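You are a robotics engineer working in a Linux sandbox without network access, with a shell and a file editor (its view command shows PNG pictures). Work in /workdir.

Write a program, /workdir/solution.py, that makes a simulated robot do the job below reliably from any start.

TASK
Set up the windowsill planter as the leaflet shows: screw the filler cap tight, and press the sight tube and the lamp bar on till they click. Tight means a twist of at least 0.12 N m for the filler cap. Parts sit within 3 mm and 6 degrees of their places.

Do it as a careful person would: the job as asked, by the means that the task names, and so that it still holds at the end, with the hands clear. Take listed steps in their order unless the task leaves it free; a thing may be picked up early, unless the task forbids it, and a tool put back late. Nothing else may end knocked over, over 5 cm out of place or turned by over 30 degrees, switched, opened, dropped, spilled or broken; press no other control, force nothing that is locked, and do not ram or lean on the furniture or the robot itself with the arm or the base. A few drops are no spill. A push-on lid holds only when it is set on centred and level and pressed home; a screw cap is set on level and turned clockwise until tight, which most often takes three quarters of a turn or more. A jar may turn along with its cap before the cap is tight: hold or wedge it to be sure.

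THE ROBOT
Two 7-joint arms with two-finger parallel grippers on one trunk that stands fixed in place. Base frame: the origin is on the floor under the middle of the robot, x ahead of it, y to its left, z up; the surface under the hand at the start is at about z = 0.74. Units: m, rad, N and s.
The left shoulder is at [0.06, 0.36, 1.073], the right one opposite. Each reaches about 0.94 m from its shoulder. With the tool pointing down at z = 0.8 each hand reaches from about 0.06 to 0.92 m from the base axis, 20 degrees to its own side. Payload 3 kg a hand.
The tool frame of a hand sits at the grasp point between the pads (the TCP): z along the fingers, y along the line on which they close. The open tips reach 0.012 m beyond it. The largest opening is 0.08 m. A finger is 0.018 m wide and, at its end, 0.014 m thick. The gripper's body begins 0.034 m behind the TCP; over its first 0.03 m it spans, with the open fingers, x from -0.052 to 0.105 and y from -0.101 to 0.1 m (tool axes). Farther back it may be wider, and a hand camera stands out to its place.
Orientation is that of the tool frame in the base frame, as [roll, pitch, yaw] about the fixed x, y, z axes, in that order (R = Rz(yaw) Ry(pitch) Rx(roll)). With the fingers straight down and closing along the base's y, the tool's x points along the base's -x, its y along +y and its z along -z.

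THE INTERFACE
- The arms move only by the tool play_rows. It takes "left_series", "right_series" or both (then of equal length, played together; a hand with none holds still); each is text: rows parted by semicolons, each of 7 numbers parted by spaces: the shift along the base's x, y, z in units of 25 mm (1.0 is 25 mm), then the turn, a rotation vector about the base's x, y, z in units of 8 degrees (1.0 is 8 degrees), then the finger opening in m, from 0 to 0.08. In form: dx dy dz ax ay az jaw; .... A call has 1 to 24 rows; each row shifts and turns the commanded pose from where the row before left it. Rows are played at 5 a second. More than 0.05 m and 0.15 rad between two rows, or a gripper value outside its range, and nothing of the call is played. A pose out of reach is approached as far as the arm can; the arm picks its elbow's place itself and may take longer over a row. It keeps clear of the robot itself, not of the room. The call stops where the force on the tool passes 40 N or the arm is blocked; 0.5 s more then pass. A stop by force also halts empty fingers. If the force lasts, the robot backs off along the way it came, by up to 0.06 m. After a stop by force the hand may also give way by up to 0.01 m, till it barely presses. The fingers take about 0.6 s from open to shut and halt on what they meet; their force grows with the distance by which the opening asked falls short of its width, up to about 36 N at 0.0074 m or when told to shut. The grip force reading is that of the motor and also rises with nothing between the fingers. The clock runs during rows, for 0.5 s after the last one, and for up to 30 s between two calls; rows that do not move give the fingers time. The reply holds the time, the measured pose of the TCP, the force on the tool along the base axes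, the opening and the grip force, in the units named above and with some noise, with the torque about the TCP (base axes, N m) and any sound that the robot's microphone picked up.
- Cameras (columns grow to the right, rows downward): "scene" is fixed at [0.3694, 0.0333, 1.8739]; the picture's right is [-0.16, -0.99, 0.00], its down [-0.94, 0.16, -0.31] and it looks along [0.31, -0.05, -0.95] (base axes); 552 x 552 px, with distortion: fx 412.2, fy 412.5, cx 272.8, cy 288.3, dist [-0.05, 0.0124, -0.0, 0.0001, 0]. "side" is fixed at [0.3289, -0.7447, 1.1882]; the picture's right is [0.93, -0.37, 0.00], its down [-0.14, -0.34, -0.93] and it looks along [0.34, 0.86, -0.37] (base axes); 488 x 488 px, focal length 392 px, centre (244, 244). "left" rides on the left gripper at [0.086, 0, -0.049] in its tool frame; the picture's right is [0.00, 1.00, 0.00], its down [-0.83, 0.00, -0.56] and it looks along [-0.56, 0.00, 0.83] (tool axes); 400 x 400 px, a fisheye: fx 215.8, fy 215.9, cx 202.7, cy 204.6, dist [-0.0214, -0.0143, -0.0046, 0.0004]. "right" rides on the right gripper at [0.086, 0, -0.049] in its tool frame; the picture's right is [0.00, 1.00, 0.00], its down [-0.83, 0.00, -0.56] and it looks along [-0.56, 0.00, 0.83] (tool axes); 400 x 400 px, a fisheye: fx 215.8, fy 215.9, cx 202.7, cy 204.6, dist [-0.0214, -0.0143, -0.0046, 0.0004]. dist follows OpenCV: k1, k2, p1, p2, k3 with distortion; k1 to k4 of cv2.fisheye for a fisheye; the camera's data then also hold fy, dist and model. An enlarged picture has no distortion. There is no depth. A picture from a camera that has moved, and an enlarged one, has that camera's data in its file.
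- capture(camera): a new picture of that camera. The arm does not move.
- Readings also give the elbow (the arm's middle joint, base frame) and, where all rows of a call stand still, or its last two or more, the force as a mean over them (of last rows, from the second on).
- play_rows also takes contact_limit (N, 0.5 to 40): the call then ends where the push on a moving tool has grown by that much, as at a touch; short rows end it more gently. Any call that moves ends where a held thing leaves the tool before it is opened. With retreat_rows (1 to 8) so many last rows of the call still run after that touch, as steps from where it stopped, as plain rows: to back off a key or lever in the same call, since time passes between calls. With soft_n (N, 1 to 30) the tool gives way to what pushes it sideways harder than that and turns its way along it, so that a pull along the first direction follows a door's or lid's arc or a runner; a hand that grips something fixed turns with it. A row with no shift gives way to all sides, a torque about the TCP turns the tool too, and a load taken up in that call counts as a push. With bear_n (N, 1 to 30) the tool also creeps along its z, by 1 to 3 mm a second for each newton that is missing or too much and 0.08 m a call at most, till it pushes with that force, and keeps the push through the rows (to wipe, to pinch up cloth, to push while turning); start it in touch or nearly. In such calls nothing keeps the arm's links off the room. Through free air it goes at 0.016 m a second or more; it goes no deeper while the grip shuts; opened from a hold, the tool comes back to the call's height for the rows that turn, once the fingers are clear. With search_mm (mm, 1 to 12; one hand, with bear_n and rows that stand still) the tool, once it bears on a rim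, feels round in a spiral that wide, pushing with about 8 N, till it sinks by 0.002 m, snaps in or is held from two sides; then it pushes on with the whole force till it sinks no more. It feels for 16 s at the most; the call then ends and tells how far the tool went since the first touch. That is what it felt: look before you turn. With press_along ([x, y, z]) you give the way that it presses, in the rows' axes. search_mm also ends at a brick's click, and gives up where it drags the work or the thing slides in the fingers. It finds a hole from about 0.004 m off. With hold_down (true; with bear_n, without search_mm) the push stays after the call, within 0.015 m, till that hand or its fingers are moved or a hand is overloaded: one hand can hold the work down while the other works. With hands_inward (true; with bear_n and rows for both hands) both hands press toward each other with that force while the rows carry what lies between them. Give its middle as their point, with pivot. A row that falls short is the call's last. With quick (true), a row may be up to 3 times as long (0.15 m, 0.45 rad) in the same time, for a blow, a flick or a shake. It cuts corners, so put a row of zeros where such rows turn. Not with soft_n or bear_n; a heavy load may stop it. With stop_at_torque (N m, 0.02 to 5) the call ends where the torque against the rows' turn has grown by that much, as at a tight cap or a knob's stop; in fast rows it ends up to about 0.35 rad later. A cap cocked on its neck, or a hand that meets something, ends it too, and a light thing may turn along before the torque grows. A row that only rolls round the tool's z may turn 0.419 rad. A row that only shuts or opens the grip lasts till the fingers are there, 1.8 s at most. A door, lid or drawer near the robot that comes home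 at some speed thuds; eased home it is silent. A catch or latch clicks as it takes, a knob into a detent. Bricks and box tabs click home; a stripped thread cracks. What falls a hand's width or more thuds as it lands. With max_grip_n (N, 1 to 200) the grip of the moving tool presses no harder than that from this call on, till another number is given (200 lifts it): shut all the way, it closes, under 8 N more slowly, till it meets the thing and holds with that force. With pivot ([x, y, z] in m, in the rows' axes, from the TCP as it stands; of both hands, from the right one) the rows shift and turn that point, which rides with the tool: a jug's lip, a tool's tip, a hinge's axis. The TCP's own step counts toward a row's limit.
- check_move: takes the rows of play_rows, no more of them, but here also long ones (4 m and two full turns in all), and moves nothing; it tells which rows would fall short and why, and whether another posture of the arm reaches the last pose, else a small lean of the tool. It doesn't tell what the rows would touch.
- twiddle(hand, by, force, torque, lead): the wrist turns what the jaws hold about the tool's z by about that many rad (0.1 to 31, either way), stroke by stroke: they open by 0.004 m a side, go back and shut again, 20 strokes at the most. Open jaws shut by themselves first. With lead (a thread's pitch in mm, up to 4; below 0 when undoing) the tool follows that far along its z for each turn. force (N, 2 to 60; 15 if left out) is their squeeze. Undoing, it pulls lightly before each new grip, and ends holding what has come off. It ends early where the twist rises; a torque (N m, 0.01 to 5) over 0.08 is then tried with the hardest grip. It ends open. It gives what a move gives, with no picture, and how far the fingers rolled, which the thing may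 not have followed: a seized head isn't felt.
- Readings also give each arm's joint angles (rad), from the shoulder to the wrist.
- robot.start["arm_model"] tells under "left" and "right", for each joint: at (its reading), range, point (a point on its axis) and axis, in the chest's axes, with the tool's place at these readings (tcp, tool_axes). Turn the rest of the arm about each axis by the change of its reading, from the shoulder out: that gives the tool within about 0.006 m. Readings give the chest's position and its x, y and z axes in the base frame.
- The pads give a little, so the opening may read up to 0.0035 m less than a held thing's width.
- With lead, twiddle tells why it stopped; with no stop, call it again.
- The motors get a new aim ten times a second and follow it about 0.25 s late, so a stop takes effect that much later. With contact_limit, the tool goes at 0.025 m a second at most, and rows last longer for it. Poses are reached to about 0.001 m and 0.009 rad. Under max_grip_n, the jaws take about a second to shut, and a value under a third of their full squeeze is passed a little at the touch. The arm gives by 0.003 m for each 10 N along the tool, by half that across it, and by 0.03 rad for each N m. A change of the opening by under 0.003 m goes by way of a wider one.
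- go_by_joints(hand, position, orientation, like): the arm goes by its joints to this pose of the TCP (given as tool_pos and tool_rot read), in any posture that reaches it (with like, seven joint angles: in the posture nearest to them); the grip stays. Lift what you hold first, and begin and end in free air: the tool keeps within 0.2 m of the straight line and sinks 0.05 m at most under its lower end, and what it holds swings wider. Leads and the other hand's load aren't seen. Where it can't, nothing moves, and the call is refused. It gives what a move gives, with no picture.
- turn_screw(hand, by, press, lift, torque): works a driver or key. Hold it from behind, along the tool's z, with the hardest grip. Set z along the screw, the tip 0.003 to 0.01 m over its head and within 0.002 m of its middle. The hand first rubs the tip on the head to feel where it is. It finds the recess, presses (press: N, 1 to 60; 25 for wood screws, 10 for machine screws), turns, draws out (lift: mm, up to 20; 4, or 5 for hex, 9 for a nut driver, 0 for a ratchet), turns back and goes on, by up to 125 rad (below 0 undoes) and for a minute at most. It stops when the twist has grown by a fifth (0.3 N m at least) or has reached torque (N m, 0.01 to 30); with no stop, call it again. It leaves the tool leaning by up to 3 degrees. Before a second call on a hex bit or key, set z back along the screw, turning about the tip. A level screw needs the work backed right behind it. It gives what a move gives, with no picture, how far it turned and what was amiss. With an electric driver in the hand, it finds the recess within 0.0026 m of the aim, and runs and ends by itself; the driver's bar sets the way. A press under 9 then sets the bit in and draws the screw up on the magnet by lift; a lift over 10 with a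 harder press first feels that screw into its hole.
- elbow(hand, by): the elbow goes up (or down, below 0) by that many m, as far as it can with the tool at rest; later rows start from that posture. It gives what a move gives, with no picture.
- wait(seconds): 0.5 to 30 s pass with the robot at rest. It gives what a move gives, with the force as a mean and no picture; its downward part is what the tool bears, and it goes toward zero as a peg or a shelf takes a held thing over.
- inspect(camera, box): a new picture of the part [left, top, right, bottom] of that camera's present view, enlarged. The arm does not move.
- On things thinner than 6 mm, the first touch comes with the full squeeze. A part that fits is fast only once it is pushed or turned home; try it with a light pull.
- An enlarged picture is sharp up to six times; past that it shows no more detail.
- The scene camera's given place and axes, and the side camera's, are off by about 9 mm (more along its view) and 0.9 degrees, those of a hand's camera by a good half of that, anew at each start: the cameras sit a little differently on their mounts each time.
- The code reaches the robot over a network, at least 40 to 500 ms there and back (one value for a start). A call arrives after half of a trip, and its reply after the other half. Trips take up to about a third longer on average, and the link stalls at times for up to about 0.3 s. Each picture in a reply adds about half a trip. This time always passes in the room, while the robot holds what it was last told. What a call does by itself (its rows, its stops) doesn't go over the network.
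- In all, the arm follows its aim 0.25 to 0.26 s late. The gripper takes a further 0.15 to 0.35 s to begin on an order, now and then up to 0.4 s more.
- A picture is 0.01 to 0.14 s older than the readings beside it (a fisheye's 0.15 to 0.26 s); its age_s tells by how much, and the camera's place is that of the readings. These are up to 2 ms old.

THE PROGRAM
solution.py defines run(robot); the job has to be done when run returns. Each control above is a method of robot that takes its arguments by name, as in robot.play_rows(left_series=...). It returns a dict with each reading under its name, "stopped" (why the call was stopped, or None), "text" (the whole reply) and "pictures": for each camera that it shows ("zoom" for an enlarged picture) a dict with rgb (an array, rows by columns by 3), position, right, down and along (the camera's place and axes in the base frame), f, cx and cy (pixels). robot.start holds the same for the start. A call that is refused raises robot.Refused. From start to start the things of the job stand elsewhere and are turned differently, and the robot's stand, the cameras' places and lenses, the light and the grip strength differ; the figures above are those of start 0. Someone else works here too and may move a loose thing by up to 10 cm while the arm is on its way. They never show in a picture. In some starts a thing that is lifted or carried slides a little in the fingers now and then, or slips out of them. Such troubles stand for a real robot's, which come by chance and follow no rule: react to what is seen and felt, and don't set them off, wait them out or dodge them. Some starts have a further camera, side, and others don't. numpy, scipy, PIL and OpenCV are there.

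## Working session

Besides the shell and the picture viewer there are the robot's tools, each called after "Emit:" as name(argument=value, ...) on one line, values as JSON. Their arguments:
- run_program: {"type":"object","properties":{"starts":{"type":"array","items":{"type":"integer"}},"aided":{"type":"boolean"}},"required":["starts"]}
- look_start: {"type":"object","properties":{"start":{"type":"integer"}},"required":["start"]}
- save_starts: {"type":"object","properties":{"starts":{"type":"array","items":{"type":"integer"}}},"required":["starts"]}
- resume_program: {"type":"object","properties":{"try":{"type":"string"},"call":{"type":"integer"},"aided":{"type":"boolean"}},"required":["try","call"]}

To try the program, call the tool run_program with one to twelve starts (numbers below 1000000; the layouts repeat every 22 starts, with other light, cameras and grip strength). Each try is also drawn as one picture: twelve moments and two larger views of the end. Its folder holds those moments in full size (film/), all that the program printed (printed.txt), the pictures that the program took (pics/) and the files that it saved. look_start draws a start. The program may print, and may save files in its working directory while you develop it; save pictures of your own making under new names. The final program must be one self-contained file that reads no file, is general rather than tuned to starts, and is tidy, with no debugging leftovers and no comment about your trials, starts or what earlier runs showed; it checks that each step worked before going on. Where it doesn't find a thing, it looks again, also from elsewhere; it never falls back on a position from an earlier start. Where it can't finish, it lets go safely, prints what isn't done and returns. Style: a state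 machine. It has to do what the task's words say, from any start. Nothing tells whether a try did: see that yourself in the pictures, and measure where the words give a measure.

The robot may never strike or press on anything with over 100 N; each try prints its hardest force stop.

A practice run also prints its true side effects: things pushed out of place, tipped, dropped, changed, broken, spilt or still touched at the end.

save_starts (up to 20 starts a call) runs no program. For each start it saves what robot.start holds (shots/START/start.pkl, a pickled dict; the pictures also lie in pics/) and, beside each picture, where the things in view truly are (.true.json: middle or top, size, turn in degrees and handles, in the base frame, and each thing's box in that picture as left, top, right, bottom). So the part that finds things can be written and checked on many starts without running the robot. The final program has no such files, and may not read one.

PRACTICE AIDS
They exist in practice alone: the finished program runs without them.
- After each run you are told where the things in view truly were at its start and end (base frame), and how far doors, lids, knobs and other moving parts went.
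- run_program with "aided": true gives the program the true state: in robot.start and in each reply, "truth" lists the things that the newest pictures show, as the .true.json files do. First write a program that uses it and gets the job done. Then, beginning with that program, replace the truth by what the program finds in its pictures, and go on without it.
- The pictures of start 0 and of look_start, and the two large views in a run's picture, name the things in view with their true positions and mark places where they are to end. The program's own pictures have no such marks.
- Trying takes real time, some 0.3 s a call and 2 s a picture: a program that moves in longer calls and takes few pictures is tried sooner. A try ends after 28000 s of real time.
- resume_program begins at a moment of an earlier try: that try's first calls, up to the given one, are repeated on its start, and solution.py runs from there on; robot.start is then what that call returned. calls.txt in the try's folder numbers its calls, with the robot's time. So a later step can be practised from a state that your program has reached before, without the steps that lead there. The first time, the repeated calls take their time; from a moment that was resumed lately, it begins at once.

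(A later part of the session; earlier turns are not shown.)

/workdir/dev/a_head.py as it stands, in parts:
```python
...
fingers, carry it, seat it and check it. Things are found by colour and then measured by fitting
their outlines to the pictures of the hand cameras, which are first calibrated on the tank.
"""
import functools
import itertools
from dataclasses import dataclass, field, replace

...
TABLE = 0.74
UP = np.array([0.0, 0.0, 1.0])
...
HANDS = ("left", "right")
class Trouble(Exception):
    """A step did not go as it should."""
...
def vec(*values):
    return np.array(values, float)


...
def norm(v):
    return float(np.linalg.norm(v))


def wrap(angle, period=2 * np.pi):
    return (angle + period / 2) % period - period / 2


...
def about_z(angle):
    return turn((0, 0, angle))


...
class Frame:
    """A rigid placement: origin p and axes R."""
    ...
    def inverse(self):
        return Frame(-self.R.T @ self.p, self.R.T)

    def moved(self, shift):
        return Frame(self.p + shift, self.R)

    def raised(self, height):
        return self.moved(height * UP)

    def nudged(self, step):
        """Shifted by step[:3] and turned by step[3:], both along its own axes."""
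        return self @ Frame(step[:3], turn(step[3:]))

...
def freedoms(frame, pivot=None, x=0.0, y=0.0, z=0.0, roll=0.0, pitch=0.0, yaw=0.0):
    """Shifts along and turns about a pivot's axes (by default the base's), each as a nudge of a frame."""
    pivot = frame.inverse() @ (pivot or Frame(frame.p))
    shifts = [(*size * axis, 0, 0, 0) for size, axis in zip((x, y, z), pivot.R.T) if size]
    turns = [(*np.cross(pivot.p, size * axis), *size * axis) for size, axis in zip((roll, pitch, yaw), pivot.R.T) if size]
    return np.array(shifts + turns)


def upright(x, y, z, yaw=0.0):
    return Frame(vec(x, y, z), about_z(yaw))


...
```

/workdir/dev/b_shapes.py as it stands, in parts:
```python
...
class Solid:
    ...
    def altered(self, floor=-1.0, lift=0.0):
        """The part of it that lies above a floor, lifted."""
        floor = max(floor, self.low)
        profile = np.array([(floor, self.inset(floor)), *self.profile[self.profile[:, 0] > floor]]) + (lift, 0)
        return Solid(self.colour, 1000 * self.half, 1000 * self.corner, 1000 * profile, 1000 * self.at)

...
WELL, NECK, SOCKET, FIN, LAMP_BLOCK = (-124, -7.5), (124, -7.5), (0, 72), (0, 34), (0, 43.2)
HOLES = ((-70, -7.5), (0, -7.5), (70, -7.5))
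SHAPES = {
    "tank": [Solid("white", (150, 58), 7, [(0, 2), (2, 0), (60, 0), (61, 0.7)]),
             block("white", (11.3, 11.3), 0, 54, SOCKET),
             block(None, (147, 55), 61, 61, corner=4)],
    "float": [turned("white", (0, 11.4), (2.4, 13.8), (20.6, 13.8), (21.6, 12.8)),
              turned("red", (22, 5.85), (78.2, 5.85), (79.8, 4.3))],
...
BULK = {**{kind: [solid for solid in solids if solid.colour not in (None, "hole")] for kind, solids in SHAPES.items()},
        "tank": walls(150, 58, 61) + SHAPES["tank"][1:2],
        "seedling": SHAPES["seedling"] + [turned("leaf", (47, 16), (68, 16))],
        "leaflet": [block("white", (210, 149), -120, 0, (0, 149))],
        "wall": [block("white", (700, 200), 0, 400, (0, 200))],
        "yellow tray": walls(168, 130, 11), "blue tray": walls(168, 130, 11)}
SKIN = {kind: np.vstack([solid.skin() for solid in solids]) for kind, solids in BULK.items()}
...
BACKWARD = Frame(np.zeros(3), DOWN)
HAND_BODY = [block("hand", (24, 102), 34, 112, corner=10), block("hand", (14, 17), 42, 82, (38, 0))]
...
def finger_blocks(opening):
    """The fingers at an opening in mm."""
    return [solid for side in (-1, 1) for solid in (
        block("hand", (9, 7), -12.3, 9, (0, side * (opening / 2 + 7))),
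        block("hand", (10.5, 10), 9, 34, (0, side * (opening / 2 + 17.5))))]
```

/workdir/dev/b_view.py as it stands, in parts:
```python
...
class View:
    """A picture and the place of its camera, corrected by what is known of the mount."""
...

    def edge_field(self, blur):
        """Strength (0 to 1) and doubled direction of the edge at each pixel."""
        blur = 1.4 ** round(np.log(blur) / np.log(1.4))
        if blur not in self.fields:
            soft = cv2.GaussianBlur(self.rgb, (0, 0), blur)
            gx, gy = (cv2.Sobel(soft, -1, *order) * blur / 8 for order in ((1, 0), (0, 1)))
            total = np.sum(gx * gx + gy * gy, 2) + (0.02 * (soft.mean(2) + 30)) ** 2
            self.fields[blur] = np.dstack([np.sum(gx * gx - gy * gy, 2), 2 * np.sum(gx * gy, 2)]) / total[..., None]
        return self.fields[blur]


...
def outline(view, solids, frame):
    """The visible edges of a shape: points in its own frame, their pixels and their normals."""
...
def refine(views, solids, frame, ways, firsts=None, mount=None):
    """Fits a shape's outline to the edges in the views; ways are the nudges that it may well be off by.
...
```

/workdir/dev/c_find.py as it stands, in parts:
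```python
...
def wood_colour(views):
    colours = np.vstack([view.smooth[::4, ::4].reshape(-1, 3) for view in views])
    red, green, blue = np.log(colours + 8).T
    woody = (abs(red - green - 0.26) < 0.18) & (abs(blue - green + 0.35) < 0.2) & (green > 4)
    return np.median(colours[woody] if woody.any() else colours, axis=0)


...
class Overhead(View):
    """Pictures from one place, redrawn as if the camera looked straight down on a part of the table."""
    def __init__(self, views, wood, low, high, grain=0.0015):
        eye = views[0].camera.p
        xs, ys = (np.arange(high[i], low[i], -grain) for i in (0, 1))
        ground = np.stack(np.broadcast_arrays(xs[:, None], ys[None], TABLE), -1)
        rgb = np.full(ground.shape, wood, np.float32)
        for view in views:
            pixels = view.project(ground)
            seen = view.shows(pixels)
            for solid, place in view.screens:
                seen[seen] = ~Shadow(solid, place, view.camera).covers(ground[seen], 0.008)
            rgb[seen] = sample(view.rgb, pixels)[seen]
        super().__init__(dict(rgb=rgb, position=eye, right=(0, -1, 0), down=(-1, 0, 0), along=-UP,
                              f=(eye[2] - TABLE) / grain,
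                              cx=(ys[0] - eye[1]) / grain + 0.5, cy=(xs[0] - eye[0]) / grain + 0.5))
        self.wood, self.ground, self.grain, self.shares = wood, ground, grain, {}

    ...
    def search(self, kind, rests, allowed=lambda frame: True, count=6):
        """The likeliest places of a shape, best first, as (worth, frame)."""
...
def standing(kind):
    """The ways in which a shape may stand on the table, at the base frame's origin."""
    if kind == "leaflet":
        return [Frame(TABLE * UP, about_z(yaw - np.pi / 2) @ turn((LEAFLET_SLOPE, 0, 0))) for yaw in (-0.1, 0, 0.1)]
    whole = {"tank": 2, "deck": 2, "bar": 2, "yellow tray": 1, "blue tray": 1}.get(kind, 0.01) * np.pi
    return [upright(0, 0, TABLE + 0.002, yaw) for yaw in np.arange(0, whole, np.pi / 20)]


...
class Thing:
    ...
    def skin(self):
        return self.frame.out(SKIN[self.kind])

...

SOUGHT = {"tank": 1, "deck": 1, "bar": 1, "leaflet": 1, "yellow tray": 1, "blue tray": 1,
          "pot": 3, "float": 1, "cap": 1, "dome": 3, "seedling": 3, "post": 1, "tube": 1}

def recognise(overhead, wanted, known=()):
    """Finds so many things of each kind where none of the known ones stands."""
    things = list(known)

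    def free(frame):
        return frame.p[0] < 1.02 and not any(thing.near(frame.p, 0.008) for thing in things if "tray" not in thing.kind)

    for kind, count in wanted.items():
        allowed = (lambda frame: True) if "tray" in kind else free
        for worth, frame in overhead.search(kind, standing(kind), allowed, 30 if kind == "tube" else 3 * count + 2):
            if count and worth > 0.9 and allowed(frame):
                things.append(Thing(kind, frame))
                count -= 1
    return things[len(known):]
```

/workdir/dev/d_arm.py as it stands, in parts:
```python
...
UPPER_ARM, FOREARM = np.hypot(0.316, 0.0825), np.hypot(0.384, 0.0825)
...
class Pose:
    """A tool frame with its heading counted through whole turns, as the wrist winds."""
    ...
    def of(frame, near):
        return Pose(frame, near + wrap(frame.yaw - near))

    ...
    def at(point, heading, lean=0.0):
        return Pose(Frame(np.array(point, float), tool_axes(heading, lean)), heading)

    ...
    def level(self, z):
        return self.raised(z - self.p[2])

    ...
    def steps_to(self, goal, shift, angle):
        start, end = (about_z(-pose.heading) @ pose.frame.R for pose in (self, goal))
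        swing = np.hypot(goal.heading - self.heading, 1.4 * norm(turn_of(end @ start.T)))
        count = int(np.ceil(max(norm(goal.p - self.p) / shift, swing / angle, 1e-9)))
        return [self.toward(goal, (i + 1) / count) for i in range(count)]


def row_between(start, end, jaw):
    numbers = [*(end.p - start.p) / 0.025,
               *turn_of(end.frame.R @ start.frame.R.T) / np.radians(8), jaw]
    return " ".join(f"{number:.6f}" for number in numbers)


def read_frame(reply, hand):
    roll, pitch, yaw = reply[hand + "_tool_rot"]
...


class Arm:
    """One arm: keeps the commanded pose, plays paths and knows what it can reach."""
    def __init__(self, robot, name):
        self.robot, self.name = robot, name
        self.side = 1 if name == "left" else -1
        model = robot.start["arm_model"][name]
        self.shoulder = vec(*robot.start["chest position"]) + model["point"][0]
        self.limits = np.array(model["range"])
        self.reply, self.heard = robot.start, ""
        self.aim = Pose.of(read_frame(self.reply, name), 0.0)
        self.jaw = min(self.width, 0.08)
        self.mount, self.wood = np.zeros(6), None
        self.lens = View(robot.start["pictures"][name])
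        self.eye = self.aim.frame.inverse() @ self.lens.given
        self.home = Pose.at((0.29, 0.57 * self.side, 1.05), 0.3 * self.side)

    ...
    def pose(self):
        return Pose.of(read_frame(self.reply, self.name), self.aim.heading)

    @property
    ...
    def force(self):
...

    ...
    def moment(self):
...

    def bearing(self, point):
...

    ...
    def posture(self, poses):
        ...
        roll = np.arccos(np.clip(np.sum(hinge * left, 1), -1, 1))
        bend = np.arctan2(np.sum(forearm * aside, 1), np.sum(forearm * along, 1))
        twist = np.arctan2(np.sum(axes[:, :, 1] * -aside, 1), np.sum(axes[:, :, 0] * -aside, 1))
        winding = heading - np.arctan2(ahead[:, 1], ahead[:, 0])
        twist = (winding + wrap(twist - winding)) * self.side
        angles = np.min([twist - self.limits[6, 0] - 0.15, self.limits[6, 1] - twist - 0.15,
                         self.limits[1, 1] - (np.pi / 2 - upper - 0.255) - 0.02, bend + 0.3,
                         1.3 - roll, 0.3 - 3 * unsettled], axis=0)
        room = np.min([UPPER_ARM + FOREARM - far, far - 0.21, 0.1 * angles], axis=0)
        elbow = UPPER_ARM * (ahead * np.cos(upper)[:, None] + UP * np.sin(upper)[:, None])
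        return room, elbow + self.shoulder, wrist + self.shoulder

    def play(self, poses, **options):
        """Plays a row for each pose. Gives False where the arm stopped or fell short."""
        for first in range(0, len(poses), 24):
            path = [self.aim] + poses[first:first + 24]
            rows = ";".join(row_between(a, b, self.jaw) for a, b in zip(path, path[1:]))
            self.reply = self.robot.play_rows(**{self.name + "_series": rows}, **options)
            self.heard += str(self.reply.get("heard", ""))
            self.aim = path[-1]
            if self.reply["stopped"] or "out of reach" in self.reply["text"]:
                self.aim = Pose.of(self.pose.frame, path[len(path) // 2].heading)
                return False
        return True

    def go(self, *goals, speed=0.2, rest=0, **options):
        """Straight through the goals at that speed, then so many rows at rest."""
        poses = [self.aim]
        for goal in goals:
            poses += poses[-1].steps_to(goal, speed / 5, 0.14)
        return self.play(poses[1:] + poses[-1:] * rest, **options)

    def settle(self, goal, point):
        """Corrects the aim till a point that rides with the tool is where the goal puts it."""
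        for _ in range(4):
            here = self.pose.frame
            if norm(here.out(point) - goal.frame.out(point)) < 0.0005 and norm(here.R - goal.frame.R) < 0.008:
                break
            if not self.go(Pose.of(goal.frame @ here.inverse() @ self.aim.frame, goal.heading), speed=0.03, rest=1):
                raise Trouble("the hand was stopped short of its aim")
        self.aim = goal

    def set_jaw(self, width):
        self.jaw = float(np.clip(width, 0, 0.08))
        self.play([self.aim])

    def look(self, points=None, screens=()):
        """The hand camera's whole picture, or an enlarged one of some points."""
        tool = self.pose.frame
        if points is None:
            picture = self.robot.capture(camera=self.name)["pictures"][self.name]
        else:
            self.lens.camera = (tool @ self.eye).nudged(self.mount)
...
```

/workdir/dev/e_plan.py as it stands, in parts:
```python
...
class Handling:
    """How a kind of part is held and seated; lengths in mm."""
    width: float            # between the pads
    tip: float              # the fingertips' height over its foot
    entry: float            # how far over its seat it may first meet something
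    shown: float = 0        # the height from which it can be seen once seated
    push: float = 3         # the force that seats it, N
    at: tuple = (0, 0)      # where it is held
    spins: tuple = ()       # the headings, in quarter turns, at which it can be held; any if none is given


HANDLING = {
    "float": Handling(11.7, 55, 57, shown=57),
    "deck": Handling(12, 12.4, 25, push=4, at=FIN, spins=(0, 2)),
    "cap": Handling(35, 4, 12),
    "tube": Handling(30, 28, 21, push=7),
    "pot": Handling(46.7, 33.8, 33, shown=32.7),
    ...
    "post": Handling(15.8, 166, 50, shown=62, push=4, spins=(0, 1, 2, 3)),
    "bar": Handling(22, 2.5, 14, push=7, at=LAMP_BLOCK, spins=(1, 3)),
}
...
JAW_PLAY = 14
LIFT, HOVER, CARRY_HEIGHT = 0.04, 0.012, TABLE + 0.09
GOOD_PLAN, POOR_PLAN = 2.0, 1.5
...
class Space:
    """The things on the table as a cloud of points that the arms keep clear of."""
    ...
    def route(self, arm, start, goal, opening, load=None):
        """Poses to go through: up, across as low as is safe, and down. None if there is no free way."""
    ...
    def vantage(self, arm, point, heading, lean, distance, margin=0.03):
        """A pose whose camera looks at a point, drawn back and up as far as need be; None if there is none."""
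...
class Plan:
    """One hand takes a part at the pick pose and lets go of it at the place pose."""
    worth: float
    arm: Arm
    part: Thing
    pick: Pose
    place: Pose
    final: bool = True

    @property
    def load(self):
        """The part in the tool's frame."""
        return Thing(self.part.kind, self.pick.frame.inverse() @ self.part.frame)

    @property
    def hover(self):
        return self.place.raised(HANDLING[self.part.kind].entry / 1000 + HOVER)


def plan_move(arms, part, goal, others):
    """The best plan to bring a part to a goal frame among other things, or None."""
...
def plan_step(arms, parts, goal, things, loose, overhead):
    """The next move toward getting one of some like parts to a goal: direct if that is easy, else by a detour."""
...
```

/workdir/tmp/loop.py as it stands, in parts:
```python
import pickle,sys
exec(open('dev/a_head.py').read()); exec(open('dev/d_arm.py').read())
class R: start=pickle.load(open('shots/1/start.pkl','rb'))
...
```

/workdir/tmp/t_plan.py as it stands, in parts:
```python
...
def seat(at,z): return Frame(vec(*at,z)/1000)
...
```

```bash
cd /workdir; python3 - <<'E'
import re
def sub(path, old, new):
    s=open(path).read(); assert s.count(old)==1,(path,old,s.count(old)); open(path,'w').write(s.replace(old,new))
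sub('dev/a_head.py','import functools\nimport itertools\n','import copy\nimport functools\nimport itertools\nfrom collections import Counter\n')
sub('dev/b_view.py','''    def edge_field(self, blur):''','''    def behind(self, things):
        """The same view, of which some things are known to hide a part."""
        view = copy.copy(self)
        view.screens = self.screens + [(solid, thing.frame) for thing in things for solid in BULK[thing.kind]]
        return view

    def edge_field(self, blur):''')
sub('dev/d_arm.py','''        self.aim = Pose.of(read_frame(self.reply, name), 0.0)
''','''        self.aim = self.pose
''')
sub('dev/d_arm.py','''        return Pose.of(read_frame(self.reply, self.name), self.aim.heading)
''','''        frame = read_frame(self.reply, self.name)
        return Pose.of(frame, self.bearing(frame.p) + self.side * self.reply[self.name + "_joint angles"][6])
''')
sub('dev/d_arm.py','''        room = np.min([UPPER_ARM + FOREARM - far, far - 0.21, 0.1 * angles], axis=0)
''','''        other_hand = np.linalg.norm((point - self.home.p * (1, -1, 1))[:, :2], axis=1) - 0.27
        room = np.min([UPPER_ARM + FOREARM - far, far - 0.21, 0.1 * angles, other_hand], axis=0)
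''')
s=open('dev/d_arm.py').read()
s=s[:s.index('    def play(self')]+'''    def play(self, poses, **options):
        """Plays a row for each pose. Gives False where the arm stopped or fell short."""
        for first in range(0, len(poses), 24):
            path = [self.aim] + poses[first:first + 24]
            rows = ";".join(row_between(a, b, self.jaw) for a, b in zip(path, path[1:]))
            self.reply = self.robot.play_rows(**{self.name + "_series": rows}, **options)
            self.heard += str(self.reply.get("heard", ""))
            self.aim = path[-1]
            if self.reply["stopped"] or "out of reach" in self.reply["text"]:
                self.aim = self.pose
                return False
        return True

    def go(self, *goals, speed=0.2, swing=0.7, rest=0, **options):
        """Straight through the goals at that speed, then so many rows at rest."""
        poses = [self.aim]
        for goal in goals:
            poses += poses[-1].steps_to(goal, speed / 5, swing / 5)
        return self.play(poses[1:] + poses[-1:] * rest, **options)

    def move(self, *goals, **options):
        """The same, on a way that has to be free."""
        if not self.go(*goals, **options):
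            raise Trouble(self.reply["stopped"] or "a pose was out of reach")

    def settle(self, goal, point=np.zeros(3)):
        """Goes to a goal nearby and corrects the aim till a point that rides with the tool is in its place."""
        self.move(goal, speed=0.06, swing=0.4, rest=1)
        for _ in range(4):
            here = self.pose.frame
            if norm(here.out(point) - goal.frame.out(point)) < 0.0005 and norm(here.R - goal.frame.R) < 0.008:
                break
            self.move(Pose.of(goal.frame @ here.inverse() @ self.aim.frame, goal.heading), speed=0.03, rest=1)
        self.aim = goal

    def bear(self, force):
        """Creeps down or up till the tool presses on what is under it with that force."""
        for _ in range(10):
            missing = force - self.force[2]
            if abs(missing) < 1.2:
                break
            self.move(self.aim.raised(-np.clip(0.0004 * missing, -0.004, 0.002)), rest=1)

    def set_jaw(self, width):
        self.jaw = float(np.clip(width, 0, 0.08))
        self.play([self.aim])

    def screens(self, tool):
        """The hand itself, as what hides a part of its camera's picture."""
        return [(solid, tool @ BACKWARD) for solid in finger_blocks(round(1000 * self.width)) + HAND_BODY]

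    def imagine(self, pose):
        """The view that the hand camera would have from a pose."""
        view = copy.copy(self.lens)
        view.camera, view.screens = (pose.frame @ self.eye).nudged(self.mount), self.screens(pose.frame)
        return view

    def look(self, points=None):
        """The hand camera's whole picture, or an enlarged one of some points that lie close together."""
        box = None if points is None else self.imagine(self.pose).box(points, 14)
        if box and box[2] - box[0] < 250:
            picture = self.robot.inspect(camera=self.name, box=box)["pictures"]["zoom"]
        else:
            picture = self.robot.capture(camera=self.name)["pictures"][self.name]
        view = View(picture, self.mount)
        view.screens = self.screens(self.pose.frame)
        return view
'''
open('dev/d_arm.py','w').write(s)
sub('dev/e_plan.py','"cap": Handling(35, 4, 12),','"cap": Handling(35, 4, 6),')
sub('dev/e_plan.py','"tube": Handling(30, 28, 21, push=7),','"tube": Handling(30, 28, 21, push=4, click=9),')
sub('dev/e_plan.py','"bar": Handling(22, 2.5, 14, push=7, at=LAMP_BLOCK, spins=(1, 3)),','"bar": Handling(22, 2.5, 14, click=7, at=LAMP_BLOCK, spins=(1, 3)),')
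sub('dev/e_plan.py','''    at: tuple = (0, 0)  ''','''    click: float = 0        # the force that then makes it click, N
    at: tuple = (0, 0)  ''')
sub('dev/e_plan.py','LIFT, HOVER, CARRY_HEIGHT = 0.04,','LIFT, HOVER, CARRY_HEIGHT = 0.048,')
sub('dev/e_plan.py','''    final: bool = True

    @property
    def load(self):
        """The part in the tool's frame."""
        return Thing(self.part.kind, self.pick.frame.inverse() @ self.part.frame)
''','''    final: bool = True

    def __post_init__(self):
        self.load = Thing(self.part.kind, self.pick.frame.inverse() @ self.part.frame)
        self.goal = self.place.frame @ self.load.frame
''')
E
cat > dev/f_job.py <<'E'


# ---------------------------------------------------------------- what stands where

DECK_HEIGHT = 0.055
DECKED = SHAPES["tank"] + [solid.altered(lift=DECK_HEIGHT) for solid in SHAPES["deck"]]
SEEN = 0.6


def measure(views, thing, slack):
    """Fits a standing thing near where it is thought to be. Gives its frame and the fit's support."""
    frame, swivel = thing.frame, 0.12 * bool(HANDLING[thing.kind].spins)
    return locate(views, SHAPES[thing.kind], frame, freedoms(frame, x=0.01, y=0.01, z=0.002, yaw=swivel),
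                  freedoms(frame, x=slack, y=slack, yaw=swivel))


class Bench:
    """The things on the table: the tank, the parts seated on it, the loose parts and the rest."""

    def __init__(self):
        self.tank, self.seated, self.loose, self.fixed = None, [], [], []
        self.overhead, self.drift = None, np.zeros(3)

    @property
    def mounted(self):
        """The seated parts, whose frames are kept in the tank's, in the base frame."""
        return [Thing(part.kind, self.tank.frame @ part.frame) for part in self.seated]

    @property
    def things(self):
        return self.fixed + self.loose + ([self.tank] + self.mounted if self.tank else [])

    @property
    def decked(self):
        return any(part.kind == "deck" for part in self.seated)

    @property
    def planter(self):
        return DECKED if self.decked else SHAPES["tank"]

    def survey(self, robot, wanted):
        """Finds everything afresh with the scene camera."""
        def view_of(picture):
            return View({**picture, "position": picture["position"] + self.drift})

        views = [view_of(robot.capture(camera="scene")["pictures"]["scene"])]
        for x, y in itertools.product((0.47, 0.87), (-0.36, 0.08, 0.52)):
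            corners = np.array(list(itertools.product((x - 0.21, x + 0.21), (y - 0.23, y + 0.23), [TABLE])))
            views.append(view_of(robot.inspect(camera="scene", box=views[0].box(corners, 0))["pictures"]["zoom"]))
        self.overhead = Overhead(views, wood_colour(views[1:4]), (0.24, -0.62), (1.15, 0.78))
        self.find_tank(self.overhead)
        found = recognise(self.overhead, {kind: wanted.get(kind, int(kind not in HANDLING)) for kind in SOUGHT},
                          [self.tank] + self.mounted)
        self.loose = [thing for thing in found if thing.kind in HANDLING]
        self.fixed = [thing for thing in found if thing.kind not in HANDLING]
        back = max((thing.frame.p[0] + 0.19 for thing in found if thing.kind == "leaflet"), default=1.02)
        self.fixed.append(Thing("wall", upright(back, 0, TABLE, -np.pi / 2)))

    def find_tank(self, overhead):
        kind, height = ("deck", DECK_HEIGHT) if self.decked else ("tank", 0)
        found = overhead.search(kind, [rest.raised(height) for rest in standing(kind)])
        if not found or found[0][0] < 0.7:
            raise Trouble("the tank is not to be seen")
        frame = found[0][1]
        yaw = self.tank.frame.yaw + wrap(frame.yaw - self.tank.frame.yaw, np.pi) if self.seated else frame.yaw
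        self.tank = Thing("tank", upright(*frame.p[:2], TABLE, yaw))

    def correct(self, shift):
        """Takes it that the scene camera has seen everything off by a shift."""
        self.drift = self.drift + shift
        self.overhead.camera = self.overhead.camera.moved(shift)
        for thing in self.loose + self.fixed:
            thing.frame = thing.frame.moved(shift)

    def measure_tank(self, views, slack):
        views = [view.behind([part for part in self.mounted if part.kind != "deck"]) for view in views]
        frame = upright(*self.tank.frame.p[:2], TABLE, self.tank.frame.yaw)
        frame, support = locate(views, self.planter, frame, freedoms(frame, x=0.01, y=0.01, z=0.0015, yaw=0.05),
                                freedoms(frame, x=slack, y=slack, yaw=4 * slack))
        if support < SEEN:
            raise Trouble("the tank is not where it was")
        self.tank.frame = frame

    def refresh(self, view, part):
        """Corrects the places of a loose part and its neighbours."""
        for thing in self.loose:
            if norm(thing.frame.p - part.frame.p) < 0.2:
                frame, support = measure([view], thing, 0.02)
                if support > SEEN + 0.1 * (thing is not part):
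                    thing.frame = frame
                elif thing is part:
                    raise Trouble(f"the {part.kind} is not where it was")


# ---------------------------------------------------------------- the job

def seat_at(spot, height):
    return Frame(vec(*spot, height) / 1000)


# The leaflet's order: each part with its seat in the tank's frame.
STEPS = [Thing("float", seat_at(WELL, 5)), Thing("deck", seat_at((0, 0), 55)),
         Thing("cap", seat_at(NECK, 72.7)), Thing("tube", seat_at(WELL, 65)),
         *[Thing(kind, seat_at(HOLES[hole], height))
           for kind, height in (("pot", 33), ("seedling", 36), ("dome", 65)) for hole in (1, 0, 2)],
         Thing("post", seat_at(SOCKET, 5)), Thing("bar", seat_at((0, 28.8), 195))]
CAP_HOME, CAP_PITCH, CAP_TORQUE = seat_at(NECK, 65), 0.0025, 0.19

# Looks at the tank for calibration: its point in the picture's middle, heading, lean and distance.
SIGHTS = [((0, 0), 0, 0, 0.35), ((0, 0.13), 0.3, 0, 0.3), ((0, 0.05), 1.5, 0, 0.24), ((-0.12, 0), 0, -0.2, 0.36),
          ((0, -0.13), -0.3, 0, 0.26), ((0, -0.05), -1.5, 0, 0.33), ((0, 0), -2.9, 0.1, 0.3)]
# Sideways offsets, in mm, at which a part that does not go in is tried again.
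RETRIES = [(0, 0), (0, 0), (1.3, 0), (-1.3, 0), (0, 1.3), (0, -1.3), (1.7, 1.7), (-1.7, -1.7), (1.7, -1.7), (-1.7, 1.7)]
DEPTH_TOLERANCE = 0.0018
MOST_SETBACKS, MOST_STATES = 14, 600


class Job:
    """The state machine. Each state is a method that gives the next one."""

    def __init__(self, robot):
        self.robot, self.bench = robot, Bench()
        self.arms = [Arm(robot, name) for name in HANDS]
        self.steps = list(STEPS)
        self.plan = self.held = self.seat = self.target = self.sight = None
        self.attempt = self.setbacks = 0

    def run(self):
        state = self.survey
        for _ in range(MOST_STATES):
            try:
                state = state()
            except (Trouble, self.robot.Refused) as trouble:
                print("Setback:", trouble)
                self.setbacks += 1
                state = self.recover if self.setbacks < MOST_SETBACKS else None
            if state is None:
                break
        self.finish()

    # ------------------------------------------------------------ helpers

    @property
    def arm(self):
        """The arm at work."""
        return self.arms[0]

    @property
    def how(self):
        return HANDLING[self.plan.part.kind]

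    @property
    def carried(self):
        """The held part in the base frame."""
        return Thing(self.held.kind, self.arm.pose.frame @ self.held.frame)

    def holding_at(self, frame):
        """The pose that brings the held part to a frame."""
        return Pose.of(frame @ self.held.frame.inverse(), self.plan.place.heading)

    def use(self, arm):
        if arm is not self.arm:
            self.park(self.arm)
            self.arms.reverse()

    def park(self, arm):
        if norm(arm.aim.p - arm.home.p) > 0.02:
            way = Space(self.bench.things).route(arm, arm.aim, arm.home, 80)
            arm.move(*way or (arm.aim.level(arm.home.p[2]), arm.home))

    def travel(self, goal):
        opening = self.how.width if self.held else 1000 * self.arm.jaw
        way = Space(self.bench.things).route(self.arm, self.arm.aim, goal, opening, self.held)
        if not way:
            raise Trouble("there is no free way for the hand")
        self.arm.move(way[0], way[0], way[1], way[1], goal, speed=0.14 if self.held else 0.2, rest=2)
        if self.held:
            self.feel_part()

    def feel_part(self):
        if abs(1000 * self.arm.width - self.how.width + 1) > 3.5:
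            raise Trouble(f"the {self.plan.part.kind} is not between the pads")

    def look_at(self, point, heading, lean, distance):
        pose = Space(self.bench.things).vantage(self.arm, point, heading, lean, distance)
        if not pose:
            raise Trouble("there is no place to look from")
        self.travel(pose)
        return self.arm.look()

    # ------------------------------------------------------------ finding things

    def survey(self):
        for arm in self.arms:
            self.park(arm)
        self.bench.survey(self.robot, Counter(step.kind for step in self.steps))
        return self.calibrate

    def calibrate(self):
        """Finds how a hand's camera sits on its mount, from several pictures of the tank."""
        waiting = [arm for arm in self.arms if arm.wood is None]
        if not waiting:
            return self.choose
        self.use(waiting[-1])
        arm, bench, views, firsts = self.arm, self.bench, [], []
        for (ahead, aside), heading, lean, distance in SIGHTS:
            point = bench.tank.frame.p + (ahead, arm.side * aside, 0.03)
            pose = Space(bench.things).vantage(arm, point, arm.bearing(point) + arm.side * heading, lean, distance)
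            if not pose:
                continue
            self.travel(pose)
            view = arm.look()
            if not views:
                before = bench.tank.frame.p
                bench.find_tank(Overhead([view], wood_colour([view]), before - 0.27, before + 0.27))
                if len(waiting) == 2:
                    bench.correct((bench.tank.frame.p - before) * (1, 1, 0))
            frame = bench.tank.frame
            frame, support = locate([view], bench.planter, frame, freedoms(frame, None, 0.01, 0.01, 0.01, 0.02, 0.02, 0.05),
                                    freedoms(frame, x=0.02, y=0.02, yaw=0.05))
            if support > SEEN:
                views.append(view)
                firsts.append(frame)
        before, mount = bench.tank.frame, np.zeros(6)
        frame, support = refine(views, bench.planter, before, freedoms(before, x=0.02, y=0.02, yaw=0.05), firsts, mount)
        if len(views) < 4 or support < SEEN + 0.1:
            raise Trouble("the pictures of the tank do not agree")
        if len(waiting) == 2:
            bench.correct(frame.p - before.p)
        bench.tank.frame, arm.mount, arm.wood = frame, mount, wood_colour(views)
        return self.calibrate

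    def choose(self):
        """Plans the next move for the leaflet's next step."""
        if not self.steps:
            return None
        step, bench = self.steps[0], self.bench
        parts = [part for part in bench.loose if part.kind == step.kind]
        if not parts:
            raise Trouble(f"no {step.kind} is to be seen")
        self.plan = plan_step(self.arms, parts, bench.tank.frame @ step.frame, bench.things, bench.loose, bench.overhead)
        if not self.plan:
            raise Trouble(f"no hand can get at the {step.kind}")
        self.use(self.plan.arm)
        return self.approach

    def approach(self):
        """Looks at the part from near by, and plans again with what is seen."""
        plan, part = self.plan, self.plan.part
        self.arm.jaw = (self.how.width + JAW_PLAY) / 1000
        distance = 0.17 + 0.4 * np.ptp(SKIN[part.kind], axis=0).max()
        self.sight = self.look_at(part.skin.mean(0), plan.pick.heading, 0.1, distance)
        self.bench.refresh(self.sight, part)
        fresh = plan_move([self.arm], part, plan.goal, [thing for thing in self.bench.things if thing is not part])
        if not fresh:
            return self.choose
        self.plan = replace(fresh, final=plan.final)
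        return self.pick

    # ------------------------------------------------------------ moving a part

    def pick(self):
        plan, part, arm = self.plan, self.plan.part, self.arm
        self.travel(plan.pick.raised(LIFT))
        frame, support = measure([arm.look(part.skin), self.sight], part, 0.005)
        if support < SEEN:
            raise Trouble(f"the {part.kind} is not where it was")
        part.frame = frame
        plan.pick = Pose.of(frame @ plan.load.frame.inverse(), plan.pick.heading)
        arm.settle(plan.pick.raised(LIFT - 0.004))
        arm.move(plan.pick.raised(0.004), speed=0.025, contact_limit=5)
        arm.settle(plan.pick)
        arm.set_jaw(0)
        self.feel_part()
        self.bench.loose.remove(part)
        self.held = Thing(part.kind, arm.pose.frame.inverse() @ frame)
        arm.move(arm.aim.raised(LIFT), speed=0.06)
        self.seat, self.attempt = self.bench.tank.frame.inverse() @ plan.goal, 0
        return self.align if plan.final else self.set_aside

    def peek(self, hover):
        """A pose by the hover pose from which the held part hides the least of what it goes onto."""
        bench, space = self.bench, Space(self.bench.things)
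        under = next((part for part in bench.mounted if part.kind == "post"), None)
        solids, frame = (SHAPES["post"], under.frame) if under else (bench.planter, bench.tank.frame)

        def worth(pose):
            view = self.arm.imagine(pose).behind([Thing(self.held.kind, pose.frame @ self.held.frame)])
            return len(outline(view, solids, frame)[0]) * (1 - 3 * norm(pose.p - hover.p))

        poses = [hover.moved(aside * hover.frame.R[:, 1] * (1, 1, 0) + rise * UP)
                 for aside, rise in itertools.product((0, 0.05, -0.05, 0.13, -0.13), (0.02, 0.06))]
        poses = [pose for pose in poses if space.free(self.arm, [pose], 0.012, self.how.width, self.held)]
        return max(poses + [hover], key=worth)

    def see_held(self, view):
        """Measures how the part sits in the fingers."""
        tool, frame = self.arm.pose.frame, self.carried.frame
        frame, support = locate([view], SHAPES[self.held.kind], frame,
                                freedoms(frame, tool, 0.002, 0.0005, 0.002, 0.02, 0.04, 0.01),
                                freedoms(frame, tool, x=0.005, z=0.005, pitch=0.1))
        if support < SEEN:
            raise Trouble(f"the {self.held.kind} is not seen in the fingers")
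        self.held.frame = tool.inverse() @ frame

    def align(self):
        """Measures the planter and the held part from over its seat."""
        bench, arm, rise = self.bench, self.arm, self.how.entry / 1000 + HOVER
        self.travel(self.peek(self.holding_at(bench.tank.frame @ self.seat).raised(rise)))
        wide = arm.look().behind([self.carried])
        bench.measure_tank([wide], 0.015)
        self.travel(self.holding_at(bench.tank.frame @ self.seat).raised(rise))
        close = arm.look(np.vstack([self.carried.skin, self.carried.skin - rise * UP]))
        self.see_held(close)
        bench.measure_tank([wide, close.behind([self.carried])], 0.002)
        self.target = bench.tank.frame @ self.seat
        if self.held.kind == "bar":
            post = next(part.frame for part in bench.mounted if part.kind == "post")
            frame, support = locate([wide], SHAPES["post"], post, freedoms(post, None, 0.0005, 0.0005, 0, 0.015, 0.015),
                                    freedoms(post, roll=0.03, pitch=0.03))
            if support < SEEN:
                raise Trouble("the post is not seen in its socket")
            self.target = frame @ post.inverse() @ self.target
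        return self.lower

    def sink(self, target):
        """Lowers the held part till it meets something; gives how far it stays over the target."""
        arm, goal = self.arm, self.holding_at(target)
        arm.settle(goal.raised(self.how.entry / 1000 + 0.003), self.held.frame.p)
        for _ in range(4):
            before = arm.pose.p[2]
            arm.go(arm.aim.level(goal.p[2] - 0.003), speed=0.012, contact_limit=self.how.push)
            short = self.carried.frame.p[2] - target.p[2]
            if short < DEPTH_TOLERANCE or before - arm.pose.p[2] < 0.0007:
                break
        self.feel_part()
        return short

    def lower(self):
        """Seats the part, and presses it till it clicks if it is one that does."""
        arm = self.arm
        arm.heard = ""
        seated = self.sink(self.target.moved(vec(*RETRIES[self.attempt], 0) / 1000)) < DEPTH_TOLERANCE * (1 + bool(self.how.click))
        if seated and self.how.click:
            arm.bear(self.how.click)
            seated = "snap" in arm.heard
        if seated:
            return self.release
        self.attempt += 1
        arm.move(arm.aim.level(self.holding_at(self.target).p[2] + self.how.entry / 1000 + HOVER), speed=0.04)
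        if self.attempt == len(RETRIES):
            raise Trouble(f"the {self.held.kind} does not go in")
        return self.align

    def let_go(self):
        if self.arm.force[2] > 2.5:
            self.arm.bear(1.5)
        self.arm.set_jaw((self.how.width + JAW_PLAY) / 1000)
        self.held = None
        self.arm.move(self.arm.aim.raised(LIFT), speed=0.06, rest=2)

    def set_aside(self):
        """Stands the held part on the table for later."""
        plan = self.plan
        self.travel(self.holding_at(plan.goal).raised(self.how.entry / 1000 + HOVER))
        self.see_held(self.arm.look(self.carried.skin))
        self.sink(plan.goal)
        self.bench.loose.append(Thing(plan.part.kind, plan.goal))
        self.let_go()
        return self.choose

    def release(self):
        self.let_go()
        return self.check

    def see_seated(self, kind, target):
        """Whether the hand camera shows a part at its seat."""
        solids = [solid.altered(HANDLING[kind].shown / 1000) for solid in SHAPES[kind] if solid.high > HANDLING[kind].shown / 1000]
        points = np.vstack([solid.points for solid in solids])
        view = self.arm.look(target.out(points))
        frame, support = locate([view], solids, target, freedoms(target, None, 0.002, 0.002, 0.002, 0.02, 0.02, 0.01),
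                                freedoms(target, x=0.004, y=0.004))
        return support > 0.3 and norm((frame.out(points) - target.out(points)).mean(0)) < 0.004

    def check(self):
        step = self.steps[0]
        if not self.see_seated(step.kind, self.target):
            print(f"the {step.kind} is not seen at its seat")
        self.bench.seated.append(Thing(step.kind, self.seat))
        self.steps.pop(0)
        return self.tighten if step.kind == "cap" else self.choose

    # ------------------------------------------------------------ the cap

    def cap_grip(self, heading):
        return Pose.at((self.bench.tank.frame @ CAP_HOME).p + 0.0183 * UP, heading)

    def stroke_of(self, arm):
        """The longest run of headings, clockwise, through which an arm can turn the cap."""
        space = Space([thing for thing in self.bench.things if thing.kind != "cap"])
        headings = arm.bearing(self.cap_grip(0).p) + np.arange(3.6, -3.7, -0.1)
        runs = itertools.groupby(headings, lambda heading: space.free(arm, [self.cap_grip(heading)], 0.004, 44))
        return max((list(run) for free, run in runs if free), key=len, default=[])[1:-1]

    def snug(self):
        """Turns the cap on by small steps under a firm push; whether the twist rose to that of a tight one."""
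        arm, twists = self.arm, [0.0]
        arm.bear(16)
        for _ in range(40):
            arm.move(Pose.at(arm.aim.p, arm.aim.heading - 0.007))
            twists.append(arm.moment[2])
            if np.mean(twists[-3:]) > CAP_TORQUE:
                return True
        return False

    def tighten(self):
        """Screws the cap down, stroke by stroke."""
        stroke, arm = max(((self.stroke_of(arm), arm) for arm in self.arms), key=lambda option: len(option[0]))
        if len(stroke) < 5:
            raise Trouble("there is no room to turn the cap")
        self.use(arm)
        first, last = stroke[0], max(stroke[-1], stroke[0] - 4.3)
        arm.jaw = 0.046
        self.travel(self.cap_grip(first).raised(LIFT))
        self.bench.measure_tank([arm.look()], 0.015)
        arm.settle(self.cap_grip(first).raised(0.025))
        arm.move(self.cap_grip(first), speed=0.025, contact_limit=5)
        tight = False
        for _ in range(int(30 / (first - last)) + 1):
            arm.move(self.cap_grip(first))
            arm.settle(self.cap_grip(first))
            arm.set_jaw(0)
            self.feel_part()
            arm.bear(6)
            end = Pose.at(arm.aim.p - CAP_PITCH * (first - last) / (2 * np.pi) * UP, last)
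            tight = not arm.go(end, swing=0.3, stop_at_torque=0.14) and self.snug()
            arm.bear(1.5)
            arm.set_jaw(0.046)
            if tight:
                break
        arm.move(arm.aim.raised(LIFT), speed=0.06, rest=2)
        if not (tight and self.see_seated("cap", self.bench.tank.frame @ CAP_HOME)):
            print("the cap is not tight")
        self.bench.seated[-1].frame = CAP_HOME
        return self.choose

    # ------------------------------------------------------------ when things go wrong

    def recover(self):
        """Puts back what is held and clears the view."""
        arm = self.arm
        if self.held and arm.width > 0.005:
            back = Pose.of(self.plan.part.frame @ self.held.frame.inverse(), self.plan.pick.heading)
            self.travel(back.raised(LIFT))
            arm.go(back.raised(-0.003), speed=0.02, contact_limit=3)
        self.held = None
        if arm.jaw == 0:
            arm.set_jaw(arm.width + JAW_PLAY / 1000)
        arm.go(arm.aim.raised(LIFT), speed=0.06)
        return self.survey

    def finish(self):
        for arm in self.arms:
            self.park(arm)
        if self.steps:
            print("Not done:", ", ".join(step.kind for step in self.steps))
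        else:
            print("The planter is set up.")


def run(robot):
    Job(robot).run()
E
python3 - <<'E'
def sub(path, old, new):
    s=open(path).read(); assert s.count(old)==1,(path,old,s.count(old)); open(path,'w').write(s.replace(old,new))
sub('/workdir/dev/c_find.py','SOUGHT = {"tank": 1, "deck": 1, "bar": 1, "leaflet": 1, "yellow tray": 1, "blue tray": 1,\n          "pot": 3, "float": 1, "cap": 1, "dome": 3, "seedling": 3, "post": 1, "tube": 1}','# In the order of searching: the plainest things first.\nSOUGHT = ("deck", "bar", "leaflet", "yellow tray", "blue tray", "pot", "float", "cap", "dome", "seedling", "post", "tube")')
sub('/workdir/dev/c_find.py','''        for worth, frame in overhead.search(kind, standing(kind), allowed, 30 if kind == "tube" else 3 * count + 2):
''','''        tries = 30 if kind == "tube" else 3 * count + 2
        for worth, frame in overhead.search(kind, standing(kind), allowed, tries) if count else ():
''')
E
cat > dev/t_trace.py <<'E'


# ================= development trace (never part of the final program)
import builtins, os, pickle, signal, sys, time, traceback
np.set_printoptions(suppress=True, precision=1, linewidth=200)
_T = dict(job=None, truth=[], pic=0, fits=[])
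def log(*a):
    with open('log.txt', 'a') as f: builtins.print(*a, file=f)
def print(*a):
    builtins.print(*a); log('PRINT', *a)
def _late(*_):
    log('WATCHDOG', ''.join(traceback.format_stack()[-8:])); os._exit(3)
signal.signal(signal.SIGALRM, _late); signal.alarm(WATCHDOG if 'WATCHDOG' in globals() else 3000)

class _Robot:
    def __init__(self, robot): self._r = robot; self.start = robot.start; self.Refused = robot.Refused; self.n = 0; self.t = 0
    def __getattr__(self, name):
        def call(**k):
            r = getattr(self._r, name)(**k); self.n += 1; self.t = r.get('time_s', self.t)
            if r.get('pictures'):
                _T['truth'] = r.get('truth', []); _T['pic'] = self.n
            if r.get('stopped') or r.get('heard') or 'out of reach' in r['text']:
                a = _T['job'].arm
                log('     #%d' % self.n, (r.get('stopped') or '')[:110], r.get('heard') or '', 'REACH' * ('out of reach' in r['text']), 'F', vec(*r[a.name + '_ft_force']), 'z%.4f' % r[a.name + '_tool_pos'][2])
            return r
        return call

_view_init = View.__init__
def _init(self, picture, mount=np.zeros(6)):
    _view_init(self, picture, mount); self.number, self.truth = _T['pic'], _T['truth']
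    self.meta = {k: v for k, v in picture.items() if k != 'rgb'}; self.mount = mount.copy()
View.__init__ = _init

_KIND = {id(v): k for k, v in SHAPES.items()}; _KIND[id(DECKED)] = 'tank'
def _error(kind, frame, truth):
    pts = frame.out(np.vstack([s.points for s in SHAPES[kind] if s.colour]))
    own = np.vstack([s.points for s in BULK[kind]]); mid = frame.out((own.min(0) + own.max(0)) / 2)
    ts = [t for t in truth if t['name'].split()[-1] == kind]
    if not ts: return ''
    t = min(ts, key=lambda t: norm(mid - t['centre']))
    e = 1000 * (mid - t['centre'])
    return 'err %s tilt %.1f/%d' % (e, np.degrees(frame.tilt), t['tilt']) + (' yaw %.1f' % np.degrees(wrap(frame.yaw - np.radians(t['yaw']), np.pi / 2)) if kind in ('tank', 'deck', 'bar', 'post') else '')
_locate = locate
def locate(views, solids, frame, ways, slack):
    out, support = _locate(views, solids, frame, ways, slack)
    who = sys._getframe(1).f_code.co_name
    if who == 'measure': who = sys._getframe(2).f_code.co_name
    kind = _KIND.get(id(solids)) or sys._getframe(1).f_locals.get('kind')
    log('   fit %-12s %-8s #%s sup %.2f n%s moved %s' % (who, kind, [v.number for v in views], support, [len(outline(v, solids, out)[0]) for v in views], 1000 * (out.p - frame.p)), _error(kind, out, views[0].truth))
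    P = lambda f: (f.p, f.R); S = lambda s: dict(s.__dict__, points=None)
    _T['fits'].append(dict(who=who, kind=kind, views=[dict(number=v.number, meta=v.meta, mount=v.mount, truth=v.truth, screens=[(S(s), P(f)) for s, f in v.screens]) for v in views], solids=[S(s) for s in solids], frame=P(frame), ways=ways, slack=slack, out=P(out), support=support))
    return out, support

def _traced(name):
    inner = getattr(Job, name)
    def state(self):
        if name not in ('approach', 'release', 'lower', 'check'): log('%s t=%.0f #%d cpu %.0f' % (name, self.robot.t, self.robot.n, time.process_time()), self.steps[0].kind if self.steps else '')
        try: nxt = inner(self)
        except Exception as e:
            log('  EXC', repr(e), [f.name + ':%d' % f.lineno for f in traceback.extract_tb(e.__traceback__)[1:]]); raise
        p = self.plan
        if name in ('choose', 'approach') and p and nxt:
            log('  plan %s %s worth %.2f at %.3f,%.3f h %.2f lean %.2f -> h %.2f %s' % (p.part.kind, p.arm.name, p.worth, *p.part.frame.p[:2], p.pick.heading, -np.arcsin((about_z(-p.pick.heading) @ p.pick.frame.R)[0, 2]), p.place.heading, '' if p.final else 'ASIDE %.2f,%.2f' % tuple(p.goal.p[:2])))
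        if name == 'survey': log('  found', ' '.join('%s(%.2f,%.2f)' % (t.kind[:4], *t.frame.p[:2]) for t in self.bench.things))
        if name == 'calibrate': log('  mount', self.arm.name, 1000 * self.arm.mount, 'drift', 1000 * self.bench.drift, _error('tank', self.bench.tank.frame, _T['truth']))
        if name == 'pick': log('  width %.1f' % (1000 * self.arm.width))
        return nxt
    setattr(Job, name, state)
for _n in STATES if 'STATES' in globals() else 'survey calibrate choose approach pick align lower set_aside release check tighten recover search finish'.split():
    if hasattr(Job, _n): _traced(_n)
_sink = Job.sink
def _sunk(self, target):
    short = _sink(self, target); log('  sink short %.1f try %d off %s F %s' % (1000 * short, self.attempt, 1000 * (self.carried.frame.p - target.p)[:2], self.arm.force)); return short
Job.sink = _sunk
_snug = Job.snug
def _snugged(self):
    h = self.arm.aim.heading; ok = _snug(self); log('  snug', ok, 'by %.3f' % (h - self.arm.aim.heading), 'F', self.arm.force, 'Mz %.2f' % self.arm.moment[2], 'z %.4f' % self.arm.pose.p[2]); return ok
Job.snug = _snugged

def run(robot):
    robot = _Robot(robot); job = _T['job'] = Job(robot)
    try: job.run()
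    finally:
        pickle.dump(_T['fits'], open('fits.pkl', 'wb'))
        T = robot.capture(camera='scene').get('truth', [])
        log('END t=%.0f calls %d cpu %.0f' % (robot.t, robot.n, time.process_time()))
E
cat > build.sh <<'E'
#!/bin/bash
# build.sh [trace] [extra files]
cd /workdir
cat dev/a_head.py dev/b_shapes.py dev/b_view.py dev/c_find.py dev/d_arm.py dev/e_plan.py dev/f_job.py > tmp/final.py
if [ "$1" = trace ]; then shift; cat tmp/final.py "$@" dev/t_trace.py > solution.py; else cp tmp/final.py solution.py; fi
python3 -m py_compile solution.py && python3 -m pyflakes tmp/final.py 2>/dev/null; wc -l solution.py
E
chmod +x build.sh; echo 'WATCHDOG = 1500' > tmp/w.py; ./build.sh trace tmp/w.py
```

```text
1631 solution.py
```

Emit:
run_program(starts=[1], aided=true)

```text
start 1: the program did not end by itself; ended at 638 s after 371 calls; force stops 0; side effects: pl pot is still touched; picture: runs/021_start1/film.png
truly, at the start (base frame, m): planter tank middle [0.664, 0.136, 0.77], turned -92.0 degrees; level float middle [0.482, 0.288, 0.78], turned 41.0 degrees; planter deck middle [0.667, 0.513, 0.756], turned 0.0 degrees; net pot middle [0.679, 0.349, 0.765], turned -6.0 degrees; seedling middle [0.515, -0.008, 0.774], turned 87.0 degrees; seedling dome middle [0.362, -0.034, 0.772], turned -158.0 degrees; net pot middle [0.77, 0.391, 0.765], turned 67.0 degrees; seedling middle [0.634, -0.138, 0.778], turned 125.0 degrees; seedling dome middle [0.793, -0.014, 0.772], turned 35.0 degrees; net pot middle [0.787, 0.191, 0.761], turned 119.0 degrees; seedling middle [0.812, -0.297, 0.778], turned -77.0 degrees; seedling dome middle [0.452, 0.002, 0.772], turned 91.0 degrees; lamp post middle [0.787, -0.22, 0.845], turned -90.0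 degrees; sight tube middle [0.522, 0.081, 0.765], turned 10.0 degrees; filler cap middle [0.46, 0.166, 0.748], turned -110.0 degrees; lamp bar middle [0.662, -0.246, 0.753], turned 0.0 degrees
truly, at the end (base frame, m): planter tank middle [0.679, 0.128, 0.77], turned -98.0 degrees; level float middle [0.676, 0.254, 0.785], turned -47.0 degrees; planter deck middle [0.666, 0.131, 0.807], turned -98.0 degrees; net pot middle [0.649, 0.063, 0.795], turned -44.0 degrees; seedling middle [0.515, -0.008, 0.774], turned 87.0 degrees; seedling dome middle [0.362, -0.034, 0.772], turned -158.0 degrees; net pot middle [0.668, 0.202, 0.794], turned -2.0 degrees; seedling middle [0.634, -0.138, 0.778], turned 125.0 degrees; seedling dome middle [0.793, -0.014, 0.772], turned 35.0 degrees; net pot middle [0.657, 0.132, 0.794], turned 91.0 degrees; seedling middle [0.812, -0.297, 0.778], turned -77.0 degrees; seedling dome middle [0.452, 0.002, 0.772], turned 91.0 degrees; lamp post middle [0.787, -0.22, 0.845], turned -90.0 degrees; sight tube middle [0.676, 0.254, 0.83], turned 30.0 degrees; filler cap middle [0.64, 0.009, 0.813], turned -118.0 degrees; lamp bar middle [0.662, -0.246, 0.753], turned 0.0 degrees
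the cap is not seen at its seat
```

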